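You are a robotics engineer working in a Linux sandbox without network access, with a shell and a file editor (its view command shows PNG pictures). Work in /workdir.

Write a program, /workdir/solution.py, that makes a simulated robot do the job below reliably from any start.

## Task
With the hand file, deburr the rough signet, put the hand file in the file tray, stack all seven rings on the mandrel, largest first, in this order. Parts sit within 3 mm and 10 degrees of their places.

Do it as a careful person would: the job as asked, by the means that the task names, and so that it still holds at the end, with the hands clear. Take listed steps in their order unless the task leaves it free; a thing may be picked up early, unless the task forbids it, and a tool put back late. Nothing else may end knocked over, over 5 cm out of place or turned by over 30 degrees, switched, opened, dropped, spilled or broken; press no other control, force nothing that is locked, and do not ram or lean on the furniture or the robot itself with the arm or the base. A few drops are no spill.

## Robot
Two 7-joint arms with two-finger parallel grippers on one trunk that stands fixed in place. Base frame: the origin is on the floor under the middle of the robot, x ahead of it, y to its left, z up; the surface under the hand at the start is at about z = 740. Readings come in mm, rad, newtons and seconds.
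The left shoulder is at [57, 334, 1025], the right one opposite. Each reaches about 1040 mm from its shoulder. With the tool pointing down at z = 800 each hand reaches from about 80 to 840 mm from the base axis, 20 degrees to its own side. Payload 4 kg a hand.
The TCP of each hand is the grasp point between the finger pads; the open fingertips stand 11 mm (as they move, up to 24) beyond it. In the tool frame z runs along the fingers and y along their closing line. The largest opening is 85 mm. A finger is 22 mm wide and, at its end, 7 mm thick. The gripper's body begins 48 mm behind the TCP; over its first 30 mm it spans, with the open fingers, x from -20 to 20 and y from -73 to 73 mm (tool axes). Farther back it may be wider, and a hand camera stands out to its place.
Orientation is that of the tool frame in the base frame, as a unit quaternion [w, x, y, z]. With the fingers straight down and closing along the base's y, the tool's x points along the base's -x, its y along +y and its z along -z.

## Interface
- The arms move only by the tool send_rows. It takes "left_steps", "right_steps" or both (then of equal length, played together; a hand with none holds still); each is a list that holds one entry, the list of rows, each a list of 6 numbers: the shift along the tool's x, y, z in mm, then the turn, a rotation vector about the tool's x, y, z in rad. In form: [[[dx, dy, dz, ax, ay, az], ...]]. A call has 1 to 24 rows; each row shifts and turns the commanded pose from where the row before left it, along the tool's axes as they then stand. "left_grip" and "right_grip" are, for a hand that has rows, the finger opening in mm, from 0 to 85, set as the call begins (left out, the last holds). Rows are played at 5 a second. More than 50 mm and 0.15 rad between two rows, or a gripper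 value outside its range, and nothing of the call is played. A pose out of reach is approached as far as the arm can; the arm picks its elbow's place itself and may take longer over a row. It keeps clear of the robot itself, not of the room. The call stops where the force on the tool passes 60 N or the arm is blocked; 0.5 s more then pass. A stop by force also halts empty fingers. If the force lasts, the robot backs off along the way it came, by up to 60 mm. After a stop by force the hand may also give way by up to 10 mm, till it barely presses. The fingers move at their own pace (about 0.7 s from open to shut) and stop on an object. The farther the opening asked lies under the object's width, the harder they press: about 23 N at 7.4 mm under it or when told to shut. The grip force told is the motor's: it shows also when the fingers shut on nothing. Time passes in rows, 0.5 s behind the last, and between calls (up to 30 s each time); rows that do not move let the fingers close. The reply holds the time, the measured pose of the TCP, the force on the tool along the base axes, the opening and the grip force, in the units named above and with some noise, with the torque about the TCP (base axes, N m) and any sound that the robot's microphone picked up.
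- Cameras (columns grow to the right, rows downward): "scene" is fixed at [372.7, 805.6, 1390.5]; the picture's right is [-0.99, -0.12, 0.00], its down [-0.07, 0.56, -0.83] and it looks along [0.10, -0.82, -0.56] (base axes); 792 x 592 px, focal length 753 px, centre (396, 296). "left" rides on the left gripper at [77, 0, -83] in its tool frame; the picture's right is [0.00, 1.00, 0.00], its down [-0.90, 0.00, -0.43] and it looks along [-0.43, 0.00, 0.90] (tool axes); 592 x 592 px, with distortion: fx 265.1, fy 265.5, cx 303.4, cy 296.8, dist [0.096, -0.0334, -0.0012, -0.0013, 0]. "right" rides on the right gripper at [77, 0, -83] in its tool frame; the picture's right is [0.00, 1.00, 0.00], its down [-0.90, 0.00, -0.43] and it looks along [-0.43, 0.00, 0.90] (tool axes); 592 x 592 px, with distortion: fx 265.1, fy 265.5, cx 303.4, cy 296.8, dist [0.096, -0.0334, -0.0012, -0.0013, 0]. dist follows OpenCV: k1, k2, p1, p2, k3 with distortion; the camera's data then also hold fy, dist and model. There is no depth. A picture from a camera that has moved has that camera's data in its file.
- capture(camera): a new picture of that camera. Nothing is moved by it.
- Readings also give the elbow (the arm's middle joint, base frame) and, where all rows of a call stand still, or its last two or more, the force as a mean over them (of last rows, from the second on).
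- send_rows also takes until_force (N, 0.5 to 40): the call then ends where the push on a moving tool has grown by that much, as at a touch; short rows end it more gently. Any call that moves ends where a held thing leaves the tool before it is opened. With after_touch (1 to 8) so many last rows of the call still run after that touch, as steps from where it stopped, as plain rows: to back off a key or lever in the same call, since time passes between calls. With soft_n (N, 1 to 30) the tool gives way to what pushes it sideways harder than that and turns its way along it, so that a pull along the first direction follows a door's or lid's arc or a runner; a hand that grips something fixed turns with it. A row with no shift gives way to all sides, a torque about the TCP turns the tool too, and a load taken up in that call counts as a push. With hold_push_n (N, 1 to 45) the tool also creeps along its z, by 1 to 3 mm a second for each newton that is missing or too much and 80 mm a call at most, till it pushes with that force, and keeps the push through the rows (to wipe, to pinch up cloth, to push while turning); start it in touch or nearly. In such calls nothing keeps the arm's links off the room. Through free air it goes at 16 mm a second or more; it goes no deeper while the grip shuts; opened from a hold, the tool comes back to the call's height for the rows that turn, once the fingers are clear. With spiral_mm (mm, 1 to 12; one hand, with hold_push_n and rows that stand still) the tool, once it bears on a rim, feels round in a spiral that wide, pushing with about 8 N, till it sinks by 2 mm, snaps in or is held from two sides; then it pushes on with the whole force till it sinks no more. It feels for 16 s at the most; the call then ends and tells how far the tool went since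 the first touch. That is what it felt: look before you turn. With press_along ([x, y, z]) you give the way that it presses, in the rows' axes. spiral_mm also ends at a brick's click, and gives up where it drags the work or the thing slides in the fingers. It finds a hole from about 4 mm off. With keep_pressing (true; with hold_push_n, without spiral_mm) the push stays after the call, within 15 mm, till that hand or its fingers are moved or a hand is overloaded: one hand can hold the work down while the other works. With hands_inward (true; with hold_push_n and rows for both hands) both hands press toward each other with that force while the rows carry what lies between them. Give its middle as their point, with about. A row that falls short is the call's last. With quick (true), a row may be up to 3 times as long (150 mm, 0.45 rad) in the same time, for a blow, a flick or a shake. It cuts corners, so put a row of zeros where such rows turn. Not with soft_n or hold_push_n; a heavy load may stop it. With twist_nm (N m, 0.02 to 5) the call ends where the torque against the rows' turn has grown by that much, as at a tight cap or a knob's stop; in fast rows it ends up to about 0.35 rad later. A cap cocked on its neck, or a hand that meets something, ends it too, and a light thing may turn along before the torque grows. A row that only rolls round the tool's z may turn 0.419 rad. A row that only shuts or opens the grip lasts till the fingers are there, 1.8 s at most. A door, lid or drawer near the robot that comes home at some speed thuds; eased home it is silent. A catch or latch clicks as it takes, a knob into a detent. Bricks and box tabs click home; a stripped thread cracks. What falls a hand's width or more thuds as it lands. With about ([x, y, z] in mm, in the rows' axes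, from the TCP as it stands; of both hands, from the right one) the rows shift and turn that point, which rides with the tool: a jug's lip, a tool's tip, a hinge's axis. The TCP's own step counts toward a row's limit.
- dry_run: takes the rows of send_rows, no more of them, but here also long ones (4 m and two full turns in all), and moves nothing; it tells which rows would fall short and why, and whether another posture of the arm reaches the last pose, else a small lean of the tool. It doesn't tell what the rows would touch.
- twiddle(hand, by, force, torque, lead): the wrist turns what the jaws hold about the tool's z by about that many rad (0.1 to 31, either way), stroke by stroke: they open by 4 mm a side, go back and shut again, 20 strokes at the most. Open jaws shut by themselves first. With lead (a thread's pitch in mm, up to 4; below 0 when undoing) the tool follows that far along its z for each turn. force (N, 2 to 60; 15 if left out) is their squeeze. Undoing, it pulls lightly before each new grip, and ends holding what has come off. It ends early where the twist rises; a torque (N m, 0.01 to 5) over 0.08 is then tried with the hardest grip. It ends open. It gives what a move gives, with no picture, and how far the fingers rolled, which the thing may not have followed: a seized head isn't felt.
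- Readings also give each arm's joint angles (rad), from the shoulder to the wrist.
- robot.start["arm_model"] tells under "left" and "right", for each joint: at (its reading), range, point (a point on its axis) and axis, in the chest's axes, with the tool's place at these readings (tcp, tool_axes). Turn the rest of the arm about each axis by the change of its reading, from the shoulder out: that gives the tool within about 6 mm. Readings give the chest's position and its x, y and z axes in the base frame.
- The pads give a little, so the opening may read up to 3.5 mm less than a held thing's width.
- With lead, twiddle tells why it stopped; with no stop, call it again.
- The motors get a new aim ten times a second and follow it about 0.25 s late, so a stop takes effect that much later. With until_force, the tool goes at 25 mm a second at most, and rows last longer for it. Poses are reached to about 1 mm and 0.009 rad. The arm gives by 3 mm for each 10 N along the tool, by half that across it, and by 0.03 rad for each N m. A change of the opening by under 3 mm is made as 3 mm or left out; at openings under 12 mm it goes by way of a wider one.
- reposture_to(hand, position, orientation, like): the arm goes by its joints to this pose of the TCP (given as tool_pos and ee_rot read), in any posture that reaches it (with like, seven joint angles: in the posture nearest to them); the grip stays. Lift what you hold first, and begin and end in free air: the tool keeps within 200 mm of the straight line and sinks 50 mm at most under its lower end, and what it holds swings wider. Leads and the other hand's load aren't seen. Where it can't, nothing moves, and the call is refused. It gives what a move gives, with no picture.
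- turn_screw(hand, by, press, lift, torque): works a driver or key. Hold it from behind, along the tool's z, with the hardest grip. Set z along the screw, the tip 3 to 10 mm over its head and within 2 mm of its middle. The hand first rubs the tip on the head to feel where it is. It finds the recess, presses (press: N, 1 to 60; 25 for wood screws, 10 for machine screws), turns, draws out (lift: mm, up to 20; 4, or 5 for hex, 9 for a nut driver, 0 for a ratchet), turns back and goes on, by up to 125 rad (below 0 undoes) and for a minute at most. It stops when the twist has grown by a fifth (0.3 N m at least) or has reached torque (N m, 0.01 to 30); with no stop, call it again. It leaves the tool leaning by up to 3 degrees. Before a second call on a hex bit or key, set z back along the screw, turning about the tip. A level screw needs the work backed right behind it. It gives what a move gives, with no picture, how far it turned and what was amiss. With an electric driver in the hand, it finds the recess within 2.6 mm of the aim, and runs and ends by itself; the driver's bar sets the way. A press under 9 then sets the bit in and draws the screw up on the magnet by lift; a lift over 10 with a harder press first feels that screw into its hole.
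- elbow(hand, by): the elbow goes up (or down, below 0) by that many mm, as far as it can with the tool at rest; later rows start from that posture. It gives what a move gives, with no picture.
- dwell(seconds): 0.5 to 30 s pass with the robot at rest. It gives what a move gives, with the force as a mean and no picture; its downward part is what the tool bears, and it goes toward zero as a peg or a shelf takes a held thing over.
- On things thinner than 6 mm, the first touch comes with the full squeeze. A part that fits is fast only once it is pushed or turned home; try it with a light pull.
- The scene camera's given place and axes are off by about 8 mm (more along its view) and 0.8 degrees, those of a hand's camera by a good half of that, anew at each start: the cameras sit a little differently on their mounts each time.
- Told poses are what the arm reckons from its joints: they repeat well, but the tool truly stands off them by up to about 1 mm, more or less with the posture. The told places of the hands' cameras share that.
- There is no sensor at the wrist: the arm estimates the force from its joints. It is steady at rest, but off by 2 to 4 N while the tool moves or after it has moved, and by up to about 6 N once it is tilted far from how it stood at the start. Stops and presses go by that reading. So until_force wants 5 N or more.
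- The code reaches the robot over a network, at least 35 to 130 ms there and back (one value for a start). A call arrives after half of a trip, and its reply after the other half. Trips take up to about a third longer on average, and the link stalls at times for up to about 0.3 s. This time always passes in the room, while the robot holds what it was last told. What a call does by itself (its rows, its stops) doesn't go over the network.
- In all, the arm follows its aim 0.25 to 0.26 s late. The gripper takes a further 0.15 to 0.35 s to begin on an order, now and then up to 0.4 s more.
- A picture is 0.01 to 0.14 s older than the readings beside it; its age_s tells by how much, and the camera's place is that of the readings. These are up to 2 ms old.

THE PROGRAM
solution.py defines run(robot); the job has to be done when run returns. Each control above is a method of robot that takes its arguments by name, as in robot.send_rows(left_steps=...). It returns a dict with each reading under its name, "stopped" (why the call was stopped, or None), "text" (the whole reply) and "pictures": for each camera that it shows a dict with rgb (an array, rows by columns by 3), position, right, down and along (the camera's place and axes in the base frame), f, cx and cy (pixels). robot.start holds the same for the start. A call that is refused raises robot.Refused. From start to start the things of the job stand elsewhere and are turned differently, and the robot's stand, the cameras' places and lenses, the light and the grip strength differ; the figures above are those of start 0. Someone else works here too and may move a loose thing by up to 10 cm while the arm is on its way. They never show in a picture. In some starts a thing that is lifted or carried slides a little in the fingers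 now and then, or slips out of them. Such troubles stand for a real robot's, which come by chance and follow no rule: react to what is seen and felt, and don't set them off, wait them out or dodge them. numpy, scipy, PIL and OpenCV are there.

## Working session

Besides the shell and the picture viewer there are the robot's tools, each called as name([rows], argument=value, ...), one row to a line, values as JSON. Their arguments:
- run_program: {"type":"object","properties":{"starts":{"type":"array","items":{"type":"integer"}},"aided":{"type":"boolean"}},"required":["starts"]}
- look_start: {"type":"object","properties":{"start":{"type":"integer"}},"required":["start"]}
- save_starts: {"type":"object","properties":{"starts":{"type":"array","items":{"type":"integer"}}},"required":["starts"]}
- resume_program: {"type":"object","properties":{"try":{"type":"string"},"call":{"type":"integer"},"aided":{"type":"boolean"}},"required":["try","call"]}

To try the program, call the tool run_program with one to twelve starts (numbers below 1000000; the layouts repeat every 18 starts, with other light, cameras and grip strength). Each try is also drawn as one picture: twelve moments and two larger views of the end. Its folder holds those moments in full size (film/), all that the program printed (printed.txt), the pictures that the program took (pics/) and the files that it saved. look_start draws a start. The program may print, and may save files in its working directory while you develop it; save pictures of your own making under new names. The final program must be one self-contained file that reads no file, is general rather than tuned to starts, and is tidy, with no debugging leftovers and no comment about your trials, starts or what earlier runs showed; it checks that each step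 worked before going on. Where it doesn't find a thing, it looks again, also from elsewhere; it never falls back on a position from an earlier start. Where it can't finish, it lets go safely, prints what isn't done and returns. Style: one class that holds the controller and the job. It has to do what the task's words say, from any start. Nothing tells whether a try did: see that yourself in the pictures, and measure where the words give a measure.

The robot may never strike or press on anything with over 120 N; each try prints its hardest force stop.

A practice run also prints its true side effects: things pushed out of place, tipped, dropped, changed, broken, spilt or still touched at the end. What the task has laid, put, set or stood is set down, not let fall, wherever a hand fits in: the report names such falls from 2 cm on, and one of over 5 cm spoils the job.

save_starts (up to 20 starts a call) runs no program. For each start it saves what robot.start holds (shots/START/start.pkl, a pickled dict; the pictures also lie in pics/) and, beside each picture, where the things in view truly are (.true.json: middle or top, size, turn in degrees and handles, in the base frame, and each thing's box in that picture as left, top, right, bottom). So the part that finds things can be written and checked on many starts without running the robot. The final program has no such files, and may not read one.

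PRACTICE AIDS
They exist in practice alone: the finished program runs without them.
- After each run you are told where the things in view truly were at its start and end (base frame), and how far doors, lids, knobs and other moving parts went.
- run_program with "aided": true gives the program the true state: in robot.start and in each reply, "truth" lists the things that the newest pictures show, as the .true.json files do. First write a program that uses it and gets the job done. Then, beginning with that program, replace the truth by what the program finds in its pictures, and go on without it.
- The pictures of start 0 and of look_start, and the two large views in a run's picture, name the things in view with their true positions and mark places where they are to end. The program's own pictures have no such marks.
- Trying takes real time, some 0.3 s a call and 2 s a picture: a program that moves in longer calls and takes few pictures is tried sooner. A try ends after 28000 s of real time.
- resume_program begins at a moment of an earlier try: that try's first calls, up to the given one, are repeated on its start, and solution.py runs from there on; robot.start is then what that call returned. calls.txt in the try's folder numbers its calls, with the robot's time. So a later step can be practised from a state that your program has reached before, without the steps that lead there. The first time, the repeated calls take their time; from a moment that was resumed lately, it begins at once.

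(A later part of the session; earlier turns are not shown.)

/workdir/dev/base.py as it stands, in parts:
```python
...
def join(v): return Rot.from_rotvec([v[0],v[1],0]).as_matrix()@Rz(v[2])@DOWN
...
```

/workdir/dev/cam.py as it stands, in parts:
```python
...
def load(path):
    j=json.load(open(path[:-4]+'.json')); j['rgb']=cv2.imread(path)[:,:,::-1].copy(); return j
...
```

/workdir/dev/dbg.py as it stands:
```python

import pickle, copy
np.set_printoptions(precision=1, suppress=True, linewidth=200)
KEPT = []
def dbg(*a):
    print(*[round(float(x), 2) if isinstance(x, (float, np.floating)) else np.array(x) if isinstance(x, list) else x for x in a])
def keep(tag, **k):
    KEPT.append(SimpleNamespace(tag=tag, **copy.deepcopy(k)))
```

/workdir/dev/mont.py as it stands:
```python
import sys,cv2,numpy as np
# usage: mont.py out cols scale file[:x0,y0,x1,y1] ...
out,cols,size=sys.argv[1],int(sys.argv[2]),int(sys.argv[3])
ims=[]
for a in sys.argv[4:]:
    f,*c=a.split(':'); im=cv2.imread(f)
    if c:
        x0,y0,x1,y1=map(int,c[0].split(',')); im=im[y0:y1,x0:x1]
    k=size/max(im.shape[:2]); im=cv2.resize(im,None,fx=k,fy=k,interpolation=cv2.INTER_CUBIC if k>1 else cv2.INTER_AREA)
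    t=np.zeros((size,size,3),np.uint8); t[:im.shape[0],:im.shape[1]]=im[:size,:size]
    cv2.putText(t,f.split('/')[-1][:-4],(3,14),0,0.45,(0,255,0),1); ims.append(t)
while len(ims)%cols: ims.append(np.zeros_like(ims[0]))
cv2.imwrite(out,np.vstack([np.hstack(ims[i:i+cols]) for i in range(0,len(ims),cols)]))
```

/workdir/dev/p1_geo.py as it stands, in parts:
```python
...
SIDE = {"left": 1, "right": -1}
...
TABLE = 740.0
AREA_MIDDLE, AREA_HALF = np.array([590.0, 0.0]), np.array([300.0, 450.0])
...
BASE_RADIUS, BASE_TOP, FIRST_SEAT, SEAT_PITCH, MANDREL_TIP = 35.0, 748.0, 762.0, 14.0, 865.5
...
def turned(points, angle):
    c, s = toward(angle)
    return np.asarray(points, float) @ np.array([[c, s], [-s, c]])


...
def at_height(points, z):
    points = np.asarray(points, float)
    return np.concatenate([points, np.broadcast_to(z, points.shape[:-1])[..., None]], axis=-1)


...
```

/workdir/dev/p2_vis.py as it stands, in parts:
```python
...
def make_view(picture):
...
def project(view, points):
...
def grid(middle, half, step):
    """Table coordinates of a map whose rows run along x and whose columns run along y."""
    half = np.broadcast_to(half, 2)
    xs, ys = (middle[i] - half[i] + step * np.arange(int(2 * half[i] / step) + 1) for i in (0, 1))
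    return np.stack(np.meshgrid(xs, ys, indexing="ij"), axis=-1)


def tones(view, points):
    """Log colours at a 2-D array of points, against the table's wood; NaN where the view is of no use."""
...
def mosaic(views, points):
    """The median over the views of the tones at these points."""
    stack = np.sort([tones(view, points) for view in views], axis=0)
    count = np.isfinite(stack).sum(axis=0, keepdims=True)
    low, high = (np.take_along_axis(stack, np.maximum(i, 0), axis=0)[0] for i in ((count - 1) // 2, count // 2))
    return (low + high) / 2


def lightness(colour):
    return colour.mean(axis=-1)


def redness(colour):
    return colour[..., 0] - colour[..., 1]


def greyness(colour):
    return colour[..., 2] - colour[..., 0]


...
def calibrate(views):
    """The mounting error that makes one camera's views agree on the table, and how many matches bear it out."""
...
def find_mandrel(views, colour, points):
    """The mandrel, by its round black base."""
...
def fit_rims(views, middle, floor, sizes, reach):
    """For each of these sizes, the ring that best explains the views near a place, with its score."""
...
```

View /workdir/runs/027_start4/film.png

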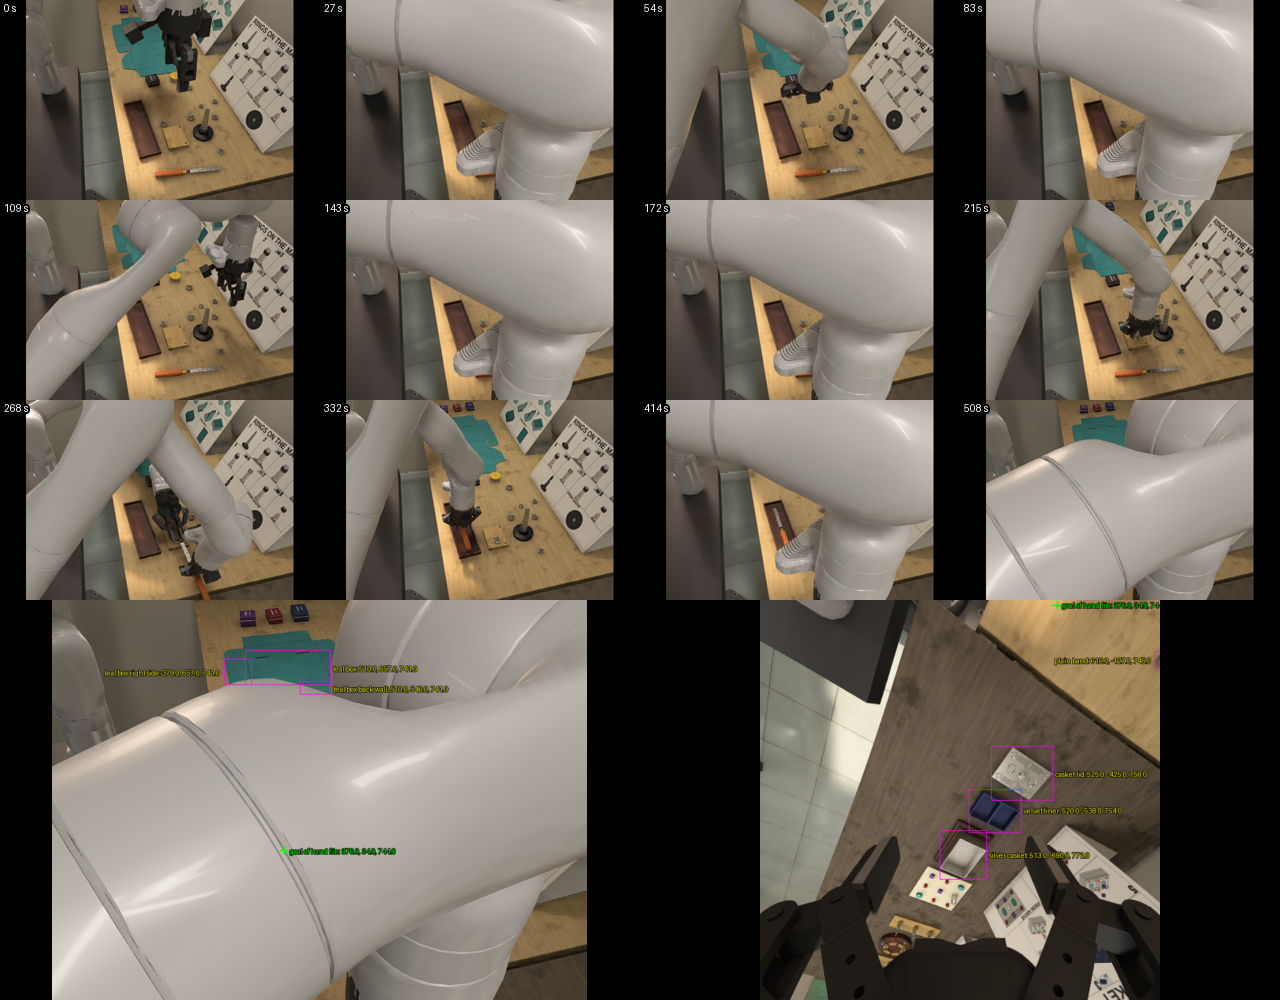

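```bash
cd /workdir; ls runs/027_start4 runs/027_start4/film; ls runs/027_start4/pics | grep png | tr '\n' ' '; grep -n "" runs/027_start4/calls.txt | sed -n '215,262p' | cut -c1-200
```

```text
runs/027_start4:
calls.txt
film
film.png
kept.pkl
pics
printed.txt
solution.py

runs/027_start4/film:
00_0s.png
01_27s.png
02_54s.png
03_83s.png
04_109s.png
05_143s.png
06_172s.png
07_215s.png
08_268s.png
09_332s.png
10_414s.png
11_508s.png
000_left.png 000_right.png 000_scene.png 005_left.png 007_left.png 010_left.png 015_left.png 019_left.png 021_left.png 023_left.png 026_left.png 028_left.png 032_right.png 034_right.png 038_right.png 042_right.png 046_right.png 049_right.png 051_right.png 054_right.png 056_right.png 063_left.png 065_left.png 068_left.png 073_left.png 077_left.png 079_left.png 081_left.png 084_left.png 086_left.png 090_right.png 092_right.png 096_right.png 100_right.png 104_right.png 106_right.png 109_right.png 111_right.png 113_right.png 117_right.png 124_left.png 126_left.png 129_left.png 134_left.png 137_left.png 140_left.png 142_left.png 144_left.png 146_left.png 150_right.png 152_right.png 155_right.png 160_right.png 163_right.png 165_right.png 167_right.png 170_right.png 172_right.png 176_right.png 193_right.png 204_left.png 208_left.png 222_left.png 237_left.png 251_left.png 265_left.png 280_right.png 282_right.png 287_left.png 294_left.png 301_left.png 304_left.png 313_left.png 316_left.png 319_left.png 323_left.png 326_left.png 328_left.png 330_left.png 332_left.png 334_left.png 338_right.png 340_right.png 343_right.png 347_right.png 350_right.png 352_right.png 354_right.png 357_right.png 359_right.png 363_left.png 371_left.png 377_left.png 382_right.png 390_right.png 396_right.png 215:215 300.4 s send_rows
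216:216 301.3 s send_rows
217:217 302.5 s send_rows
218:218 302.5 s capture
219:219 303.5 s send_rows
220:220 304.6 s send_rows
221:221 305.6 s send_rows
222:222 307.1 s send_rows
223:223 312.5 s send_rows
224:224 313.4 s send_rows
225:225 315.2 s send_rows
226:226 316.2 s send_rows
227:227 317.2 s send_rows
228:228 318.4 s send_rows
229:229 319.3 s send_rows
230:230 320.5 s send_rows
231:231 320.5 s capture
232:232 321.5 s send_rows
233:233 323.1 s send_rows
234:234 326.4 s send_rows
235:235 327.8 s send_rows
236:236 329.9 s send_rows
237:237 331.4 s send_rows
238:238 332.4 s send_rows
239:239 333.7 s send_rows
240:240 336.0 s send_rows
241:241 337.8 s send_rows
242:242 338.7 s send_rows
243:243 340.1 s send_rows
244:244 341.7 s send_rows
245:245 341.8 s capture
246:246 343.0 s send_rows
247:247 343.0 s capture
248:248 346.2 s send_rows
249:249 348.7 s send_rows
250:250 350.2 s send_rows
251:251 350.3 s capture
252:252 351.3 s send_rows
253:253 353.3 s send_rows
254:254 354.6 s send_rows
255:255 356.2 s send_rows
256:256 358.1 s send_rows
257:257 359.1 s send_rows
258:258 359.2 s capture
259:259 364.7 s send_rows
260:260 367.3 s send_rows
261:261 368.5 s send_rows
262:262 369.8 s send_rows
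```

```bash
cd /workdir; R=runs/027_start4; python dev/mont.py /tmp/a.png 3 520 $R/film/08_268s.png $R/pics/193_right.png $R/pics/208_left.png $R/pics/222_left.png $R/pics/237_left.png $R/pics/265_left.png; cat dev/e16.py dev/e17.py; sed -n 1,64p dev/e10.py
```

```text
def run(robot):
    b=B(robot); b.send('right',Z)
    p,R=b.pose('right')
    p=np.array([475,-120,777.5])
    def info(tag):
        r=robot.capture(camera='right')
        print(tag,b.last['t'],b.last['right_tool_pos'],b.last['right_contact_force'],b.last['left_contact_force'],[(t['centre'],t['tilt'],t['foot_top_z']) for t in r['truth'] if t['name'] in ('hand file','rough signet')])
    def look():
        b.go('right',p+[0,-10,14],R); b.go('right',p+[0,-100,14],R); robot.capture(camera='left')
        b.go('right',p+[0,-10,14],R);  b.go('right',p+[0,0,3],R)
    e=np.array([0,np.cos(np.radians(8.5)),np.sin(np.radians(8.5))])
    for push in (2,4,6,9,12,12):
        rows=[[*map(float,R.T@(15*(1,-1,-1,1)[i%4]*e)),0,0,0] for i in range(24)]
        b.go('right',p,R); b.send('right',Z*2); info('before')
        b.send('right',Z*6,hold_push_n=push,press_along=[float(v) for v in R.T@[0,0,-1]]); info('pressed')
        for k in range(2):
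            b.send('right',rows,hold_push_n=push,press_along=[float(v) for v in R.T@[0,0,-1]]); info(push)
        look()
def pose_of(a,lam):
    a=np.radians(a); d=-np.array([np.cos(a),np.sin(a),0]); up=np.array([0,0,1.]); c,s=np.cos(np.radians(lam)),np.sin(np.radians(lam))
    return frame(d*c+up*s,d*s-up*c)
def run(robot):
    b=B(robot); log=[]
    b.go('right',[380,-450,1080]); 
    for h,sg in (('left',1),('right',-1)):
        views=[((370,240,1020),0,0),((560,240,1020),0,0),((560,40,1000),0,0),((370,40,1000),0,0),
               ((430,100,985),0,-35),
               ((500,-20,1040),90,0),((620,130,1000),90,0),((450,150,1100),90,0),
               ((690,200,1020),180,0),((690,0,1020),180,0),((520,60,1060),150,25),((500,200,985),270,-35)]
        for c,a,lam in views:
            R=pose_of(sg*a,lam); p=np.array(c)*[1,sg,1]-R@CAM
            if a==270: b.go(h,[500,sg*150,1000],pose_of(sg*220,0))
            b.go(h,p,R); b.send(h,Z)
            r=robot.capture(camera=h); pic=r['pictures'][h]
            log.append(dict(hand=h,pic=pic,read={k:v for k,v in b.last.items() if k not in('pictures','truth','text')},truth=r['truth']))
        b.go(h,[450,sg*250,1080],pose_of(sg*130,0)); b.go(h,[380,sg*450,1080],pose_of(sg*60,0))
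    pickle.dump(log,open('survey.pkl','wb'))
def run(robot):
    b=B(robot)
    t=b.truth('hand file')[0]; f=np.array(t['centre']); ya=np.radians(t['yaw'])
    d=np.array([np.cos(ya),np.sin(ya),0]); R=Rz(ya+np.pi)@DOWN
    p=f-75*d; p[2]=766.4
    b.go('right',p+[0,0,200],R,grip=38); b.go('right',p+[0,0,20],R); b.go('right',p,R,step=10)
    b.send('right',Z,grip=0); b.go('right',p+[0,0,200],R)
    s=np.sqrt(.5); W=np.array([500,0,950.])
    RR=frame([1,0,0],[0,s,-s]); RL=frame([1,0,0],[0,-s,-s])
    b.go('right',W+[-75,0,0]-RR@[0,0,18],RR)
    b.go('left',[480,200,1000],RL,grip=45)
    b.go('left',W+[-27,0,0]-RL@[0,0,70],RL)
    b.go('left',W+[-27,0,0]-RL@[0,0,10],RL)
    b.send('left',Z,grip=0); b.send('right',Z,grip=45)
    b.go('right',W+[-75,0,0]-RR@[0,0,90],RR)
    RL=frame([1,0,0],[0,-1,0])
    b.go('left',[480,350,1000],RL)
    t=b.truth('rough signet')[0]; sg=np.array(t['centre']); ya=np.radians(t['yaw'])
    n=np.array([np.cos(ya),np.sin(ya),0])
    R=Rz(ya+np.pi)@DOWN
    p=sg-5.5*n; p[2]=764.8
    b.go('right',p+[0,0,170],R,grip=38); b.go('right',p+[0,0,20],R); b.go('right',p,R,step=10)
    b.send('right',Z,grip=0); b.go('right',p+[0,0,200],R)
    RR=frame([0,0,1],[0,1,0])
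    b.go('right',W-RR@[17.5,0,20],RR)
    b.go('left',W+[-60,10,40],RL)
    r=robot.capture(camera='right')
    tf=[t for t in r['truth'] if t['name']=='hand file'][0]; print(tf)
    RL=Rz(np.radians(-tf['yaw']))@RL
    b.go('left',W+[-60,10,10],RL)
    r=robot.capture(camera='right'); robot.capture(camera='left')
    print([t for t in r['truth'] if t['name'] in ('hand file','rough signet')])
    st={}
    def show(tag):
        r=b.last
        d=np.array(r['right_contact_force'])-st['F0']
        print(tag,'t',r['t'],r['left_tool_pos'],'R',np.round(d,1),r['left_grip_width'],r['right_grip_width'],r['stopped'] or '')
        return -d[2]
    def look():
        assert b.last['right_grip_width']>15
        b.send('left',[[0,25,0,0,0,0]]+Z*2)
        st['F0']=np.array(b.last['right_contact_force'])
        robot.capture(camera='right')
        b.send('left',[[0,-18,0,0,0,0],[0,-7,0,0,0,0]]+Z*2)
    look()
    b.send('left',[[0,-6,0,0,0,0]]+Z*3)
    def press(target):
        for i in range(8):
            d=np.array(b.last['right_contact_force'])-st['F0']; f=-d[2]
            if abs(f-target)<1: break
            b.send('left',[[0,-min(2,(target-f)*0.4),0,0,0,0]]+Z*3)
        show('press')
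    press(6)
    for k in range(6):
        b.send('left',([[15,0,0,0,0,0]]+[[-15,0,0,0,0,0]]*2+[[15,0,0,0,0,0]])*6)
    show('stroke');look()
    b.send('left',[[-20,0,0,0,0,0]]+Z*2); press(5)
    for k in range(4):
        b.send('left',([[32,0,0,0,0,0]]+[[-32,0,0,0,0,0]]*2+[[32,0,0,0,0,0]])*6)
    show('stroke');look()
    b.send('left',[[25,0,0,0,0,0]]+Z*2); press(12)
    for k in range(3):
        b.send('left',([[5,0,0,0,0,0]]*2+[[-5,0,0,0,0,0]]*4+[[5,0,0,0,0,0]]*2)*3)
    show('stroke');look()
```

View /tmp/a.png

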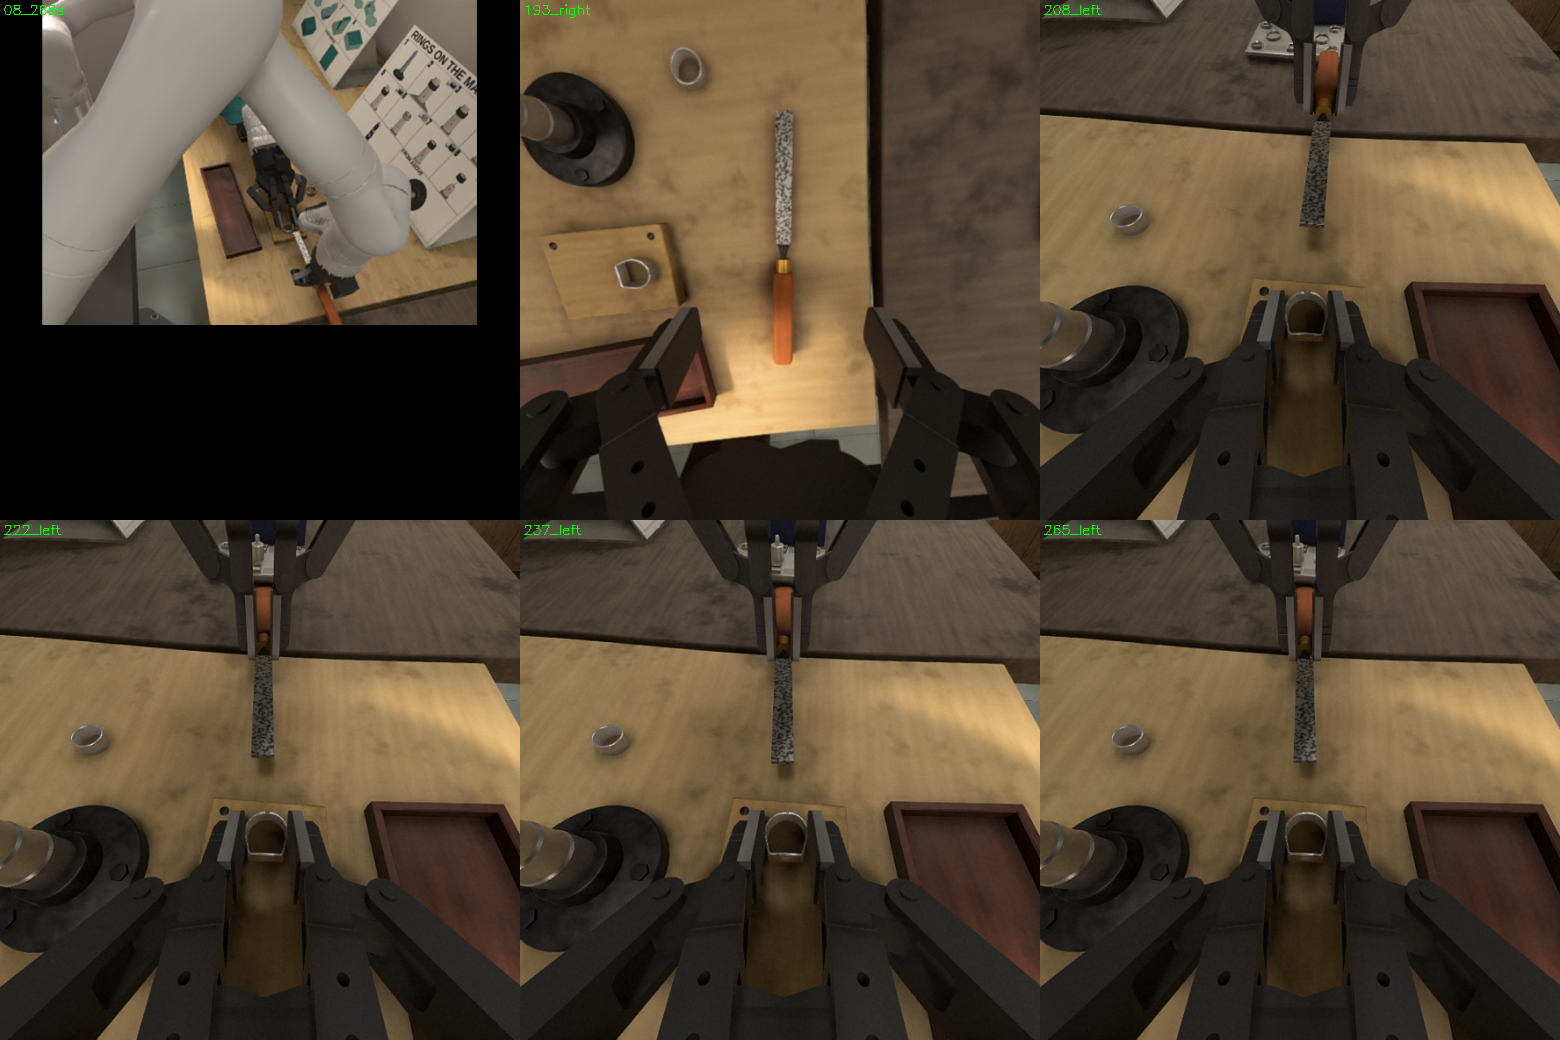

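```bash
cd /workdir; R=runs/027_start4; C=265,312,345,392; python dev/mont.py /tmp/a.png 3 480 $R/pics/204_left.png:255,230,345,320 $R/pics/208_left.png:$C $R/pics/222_left.png:$C $R/pics/237_left.png:$C $R/pics/251_left.png:$C $R/pics/265_left.png:$C; sed -n 186,206p $R/calls.txt | tr '\n' ';'
```

```text
186 261.4 s send_rows;187 262.4 s send_rows;188 263.4 s send_rows;189 264.5 s send_rows;190 265.5 s send_rows;191 266.6 s send_rows;192 266.7 s capture;193 267.7 s send_rows;194 268.8 s send_rows;195 269.8 s send_rows;196 271.3 s send_rows;197 276.7 s send_rows;198 277.6 s send_rows;199 279.4 s send_rows;200 280.3 s send_rows;201 281.3 s send_rows;202 282.6 s send_rows;203 283.6 s send_rows;204 284.8 s send_rows;205 284.8 s capture;206 285.8 s send_rows;
```

View /tmp/a.png

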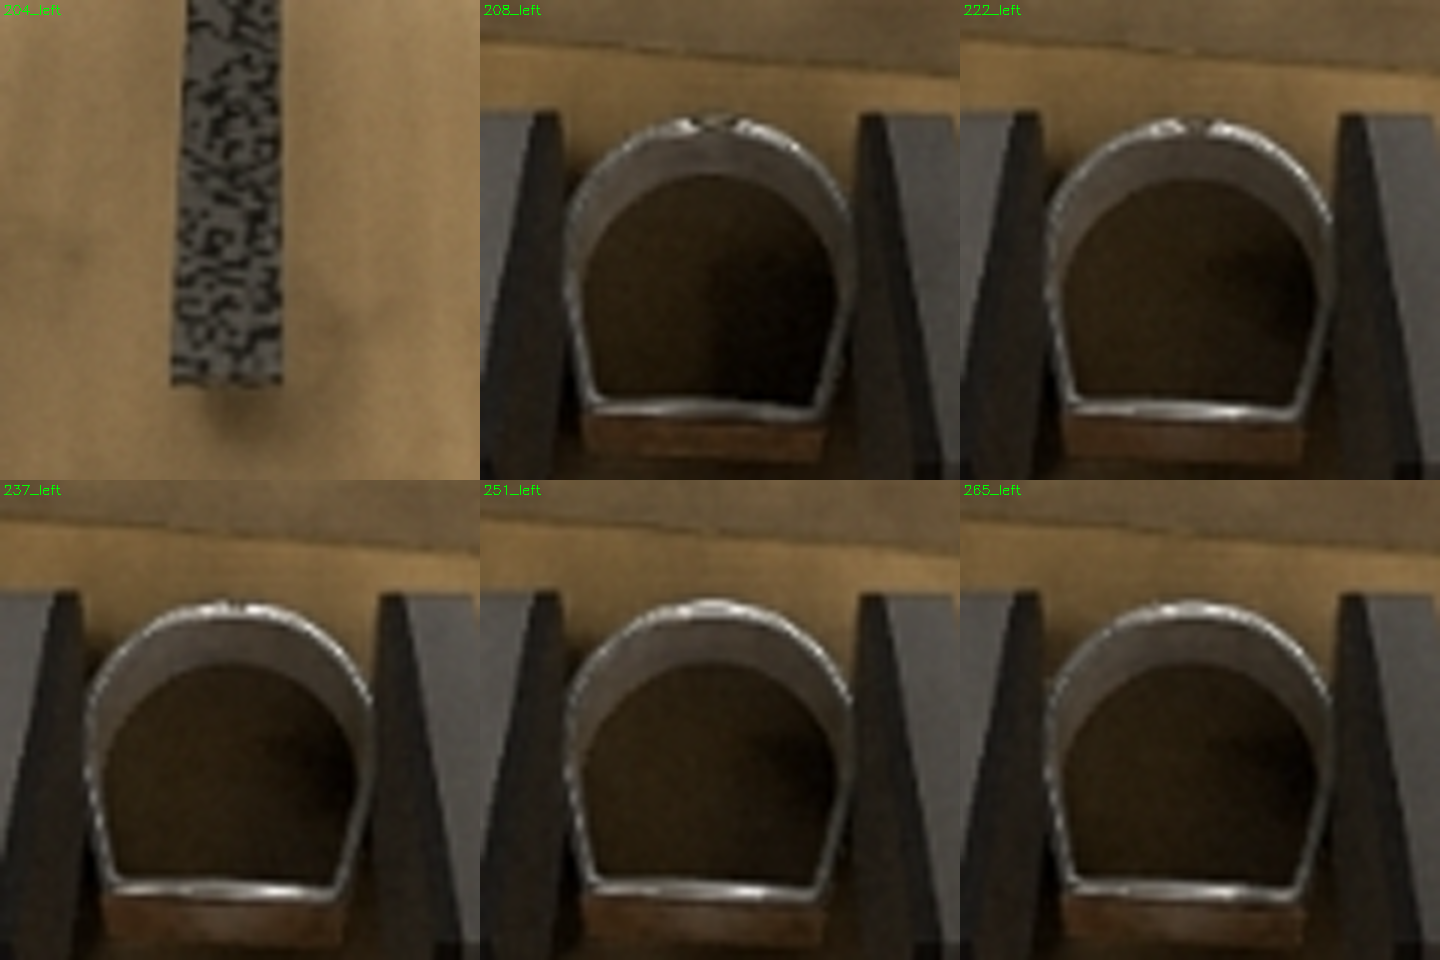

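```bash
cd /workdir; cat runs/027_start4/pics/005_left.json; echo; cat > dev/off.py <<'E'
import json,glob,sys,time,pickle
from PIL import Image
exec(''.join(open('/workdir/dev/'+f).read() for f in ('p1_geo.py','p2_vis.py','dbg.py','p3_ctl.py')))
np.set_printoptions(precision=2,suppress=True,linewidth=200)
def load_views(run,hand,first=0,n=9):
    out=[]
    for f in sorted(glob.glob(f'/workdir/runs/{run}/pics/*_{hand}.png'))[1:][first:first+n]:
        p=json.load(open(f[:-4]+'.json')); p['rgb']=np.array(Image.open(f).convert('RGB')); out.append(make_view(p))
    return out
def prep(V):
    m,a=calibrate(V); w=np.nanmedian(mosaic(V, at_height(grid([560, 40], 130, 4), TABLE)), axis=(0, 1))
    for v in V: v.wood=w
    return m,a
E
cat > /tmp/q.py <<'E'
exec(open('/workdir/dev/off.py').read())
T={0:(611,195),1:(566,35),2:(458,32),3:(653,18),4:(616,-127),5:(684,94),6:(623,83)}
for hand in SIDE:
  for first in (0,9):
    V=load_views('027_start4',hand,first); print(hand,*prep(V))
    points=grid(AREA_MIDDLE,AREA_HALF,1.0); col=mosaic(V,at_height(points,BASE_TOP)); M=find_mandrel(V,col,points); print(' M',M.middle)
    for k,c in T.items():
        r,=fit_rims(V,np.array(c,float),TABLE,[k],4.0); print('  ',k,round(r.score,2),r.middle-c,[ (fit_rims([v],np.array(c,float),TABLE,[k],4.0)[0].middle-c).round(1).tolist() for v in V if np.isfinite(tones(v,np.array([[[*c,750.]]]))).all()])
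E
python /tmp/q.py
```

```text
{"position": [369.9, 239.6, 1020.2], "right": [0.0008, 1.0, -0.0086], "down": [0.9018, 0.0029, 0.432], "along": [0.432, -0.0081, -0.9018], "f": 265.1, "cx": 303.4, "cy": 296.8, "fy": 265.5, "dist": [0.096, -0.0334, -0.0012, -0.0013, 0], "model": "radial", "age_s": 0.029}
left [ 0.18  0.77  6.26  0.31 -0.55 -0.81] 644
 M [586.06 -41.24]
   0 0.99 [ 1.2  -0.94] [[1.5, -1.0], [1.3, -0.9], [1.0, -0.6], [1.4, -0.9], [2.1, -0.1], [1.0, -1.0], [0.8, -1.3]]
   1 0.99 [ 1.15 -0.7 ] [[2.0, -0.7], [1.5, -0.7], [1.0, -0.4], [1.3, -0.7], [1.6, -0.7], [2.1, -0.5], [0.5, -1.5], [0.6, -0.9]]
   2 0.99 [ 1.02 -1.33] [[0.8, -1.0], [0.3, -1.6], [0.8, -1.5], [1.4, -1.6], [2.3, -0.9], [0.9, -1.9]]
   3 0.93 [ 0.69 -1.74] [[1.1, -1.5], [0.8, -1.5], [0.6, -1.3], [1.7, -0.8], [1.9, -0.8], [0.4, -2.4], [0.3, -1.7]]
   4 0.85 [ 1.04 -0.29] [[0.4, 0.1], [1.4, 0.2], [2.0, 0.1], [0.1, -1.4]]
   5 0.98 [ 1.57 -0.75] [[1.8, -0.8], [1.3, -0.4], [2.1, -0.8], [2.4, 0.1], [1.4, -0.9], [1.0, -0.9]]
   6 0.99 [ 0.86 -0.85] [[1.1, -0.1], [0.4, -1.2], [0.1, -0.9], [0.8, -0.8], [2.0, -0.0], [1.0, -1.2], [0.7, -1.4]]
left [ 0.52  0.88  6.28  0.32 -0.79 -0.93] 626
 M [586.03 -41.16]
   0 0.99 [ 1.2  -0.97] [[1.5, -1.1], [1.2, -0.9], [0.9, -0.8], [1.3, -1.2], [1.7, -0.4], [0.8, -1.1], [0.7, -1.0]]
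   1 0.99 [ 1.22 -0.8 ] [[2.1, -1.1], [1.5, -0.9], [1.2, -0.9], [1.3, -0.5], [1.5, -1.5], [2.3, -0.3], [0.5, -1.4], [0.6, -0.9]]
   2 0.97 [ 1.03 -1.4 ] [[1.1, -1.4], [0.1, -1.5], [0.7, -1.4], [1.6, -1.2], [2.3, -0.7], [1.1, -1.8]]
   3 0.94 [ 0.69 -1.66] [[1.1, -1.6], [0.5, -1.9], [0.8, -1.4], [2.5, -0.6], [2.1, -0.9], [0.3, -2.5], [0.2, -1.8]]
   4 0.85 [ 1.19 -0.62] [[0.6, -0.4], [2.2, 0.3], [2.3, 0.0], [0.5, -1.2]]
   5 0.99 [ 1.57 -0.86] [[1.9, -0.8], [1.4, -0.7], [1.9, -0.8], [2.4, 0.2], [1.5, -1.3], [1.3, -0.8]]
   6 0.99 [ 0.87 -0.75] [[0.8, -0.4], [0.5, -1.2], [0.1, -1.1], [0.6, -0.7], [1.9, -0.2], [0.9, -1.1], [0.9, -1.5]]
right [ 1.63 -2.29 -4.77 -0.62  0.94 -0.48] 790
 M [583.55 -39.99]
   0 0.88 [-1.73  0.45] [[-1.5, 0.6], [-1.5, 0.1], [-1.8, 0.3], [-2.1, 0.4]]
   1 0.97 [-1.46  0.22] [[-1.3, 0.2], [-1.4, 0.3], [-1.2, -0.0], [-1.4, 0.3], [-2.0, 0.7], [-1.5, 0.1]]
   2 0.97 [-1.79 -1.14] [[-2.1, -1.6], [-2.2, -1.0], [-1.7, -0.9], [-1.5, -1.2], [-1.6, -0.5]]
   3 0.98 [-1.92 -0.24] [[-1.8, -0.0], [-1.9, -0.4], [-1.9, -0.6], [-1.6, -0.6], [-2.0, -0.0], [-2.3, 0.1], [-1.7, -0.4]]
   4 0.99 [-1.59  0.32] [[-1.8, -0.2], [-1.8, 0.7], [-1.9, 0.5], [-1.5, 0.2], [-1.4, 0.1], [-1.1, 0.6]]
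   5 0.96 [-1.32  0.51] [[-1.1, 0.9], [-1.1, 0.3], [-1.4, 0.5], [-1.5, 0.4]]
   6 0.97 [-1.9 -0.4] [[-1.9, -0.3], [-2.2, -0.3], [-1.8, -0.6], [-2.0, -0.2], [-1.5, -0.3]]
right [ 1.44 -2.08 -4.74 -0.49  1.08 -0.38] 810
 M [583.58 -40.03]
   0 0.89 [-1.64  0.41] [[-1.4, 0.6], [-1.7, 0.3], [-1.8, 0.7], [-1.9, 0.1]]
   1 0.98 [-1.45  0.24] [[-1.3, 0.2], [-1.4, 0.2], [-1.4, 0.6], [-1.8, 0.4], [-1.4, 0.0]]
   2 0.97 [-1.79 -0.81] [[-2.1, -0.6], [-2.3, -0.9], [-1.8, -0.7], [-1.6, -1.0], [-1.2, -1.0]]
   3 0.97 [-1.88 -0.28] [[-1.7, 0.0], [-1.9, -0.6], [-1.7, -0.4], [-1.9, -0.3], [-1.9, 0.1], [-2.1, -0.0], [-1.9, -0.6]]
   4 0.99 [-1.61  0.26] [[-1.7, -0.3], [-1.8, 0.6], [-2.0, 0.3], [-1.6, 0.2], [-1.3, -0.0], [-1.2, 0.6]]
   5 0.94 [-1.32  0.52] [[-1.2, 0.6], [-1.2, 0.4], [-1.2, 1.0], [-1.4, 0.2]]
   6 0.96 [-1.78 -0.4 ] [[-1.8, -0.4], [-2.3, -0.3], [-1.8, -0.1], [-1.8, -0.5], [-1.5, -0.5]]
```

```bash
cd /workdir; cat > /tmp/q.py <<'E'
exec(open('/workdir/dev/off.py').read())
K=pickle.load(open('/workdir/runs/027_start4/kept.pkl','rb'))
k=[k for k in K if k.tag=='file'][0]; v=k.view; print(k.file.middle,k.file.yaw,k.seen.middle,v.place)
im=cv2.resize(v.rgb,None,fx=4,fy=4,interpolation=cv2.INTER_CUBIC)
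for f,col in ((k.file,(0,255,0)),(k.seen,(0,0,255))):
  for z in (740,757):
    P=at_height(f.middle+turned(np.array([[-101.5,-8.5],[-14,-8.5],[-14,8.5],[-101.5,8.5]]),f.yaw),z)
    cv2.polylines(im,[((project(v,P)+.5)*4).astype(np.int32)],True,col,1)
pts=grid(k.file.middle,[130,40],0.25); t=tones(v,at_height(pts,748.5))
a=np.clip(np.nan_to_num(np.stack([redness(t),greyness(t),lightness(t)]))*200+128,0,255).astype(np.uint8)
cv2.imwrite('/tmp/a.png',np.hstack([im[1000:2041-300,1050:1350,::-1][:741],cv2.cvtColor(np.hstack(list(a))[::-1][300:1041],cv2.COLOR_GRAY2BGR)]))
E
python /tmp/q.py
```

```text
[ 482.9  -175.79] -6.731030870190352 [ 476.16 -175.25] [ 520.83 -183.62  938.4 ]
```

View /tmp/a.png

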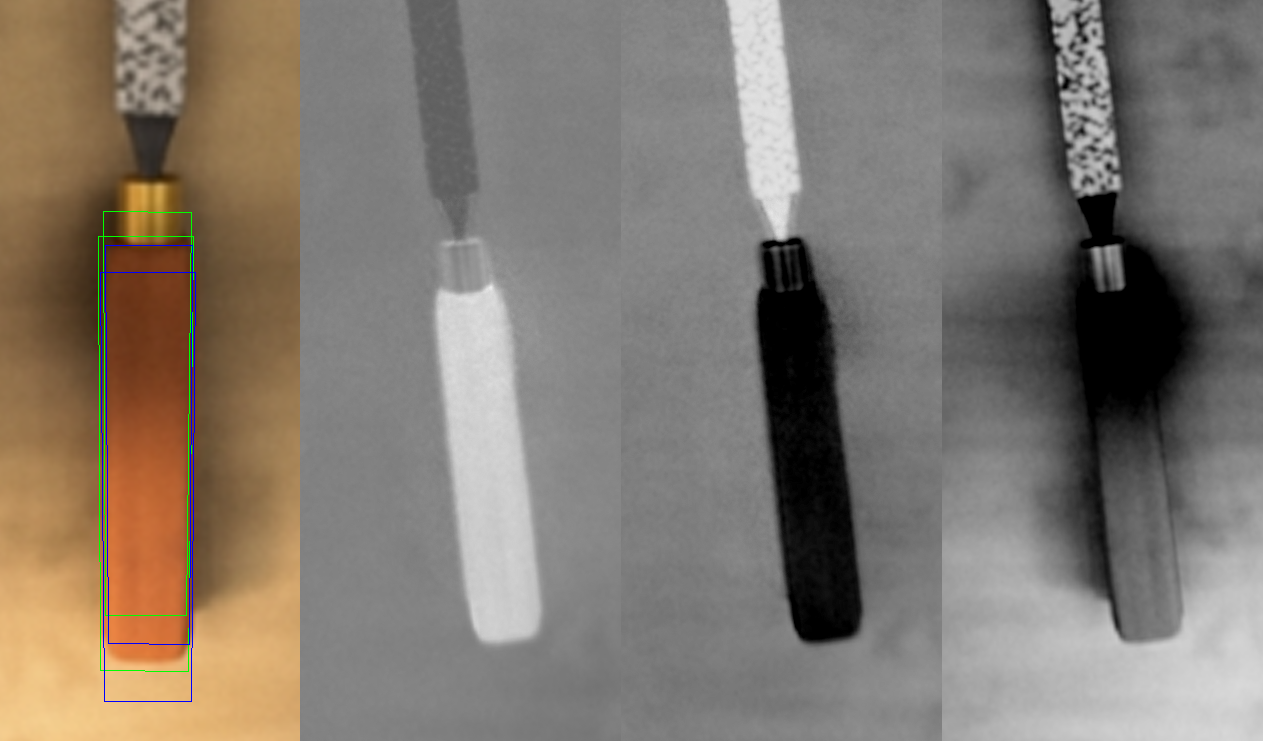

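```bash
cd /workdir; R=runs/027_start4; python dev/mont.py /tmp/a.png 3 520 $R/pics/294_left.png:180,220,430,470 $R/pics/371_left.png:180,220,430,470 $R/pics/390_right.png:180,220,430,470 $R/pics/301_left.png:180,150,430,400 $R/pics/377_left.png:180,150,430,400 $R/pics/396_right.png:180,150,430,400
```

```text
(no output)
```

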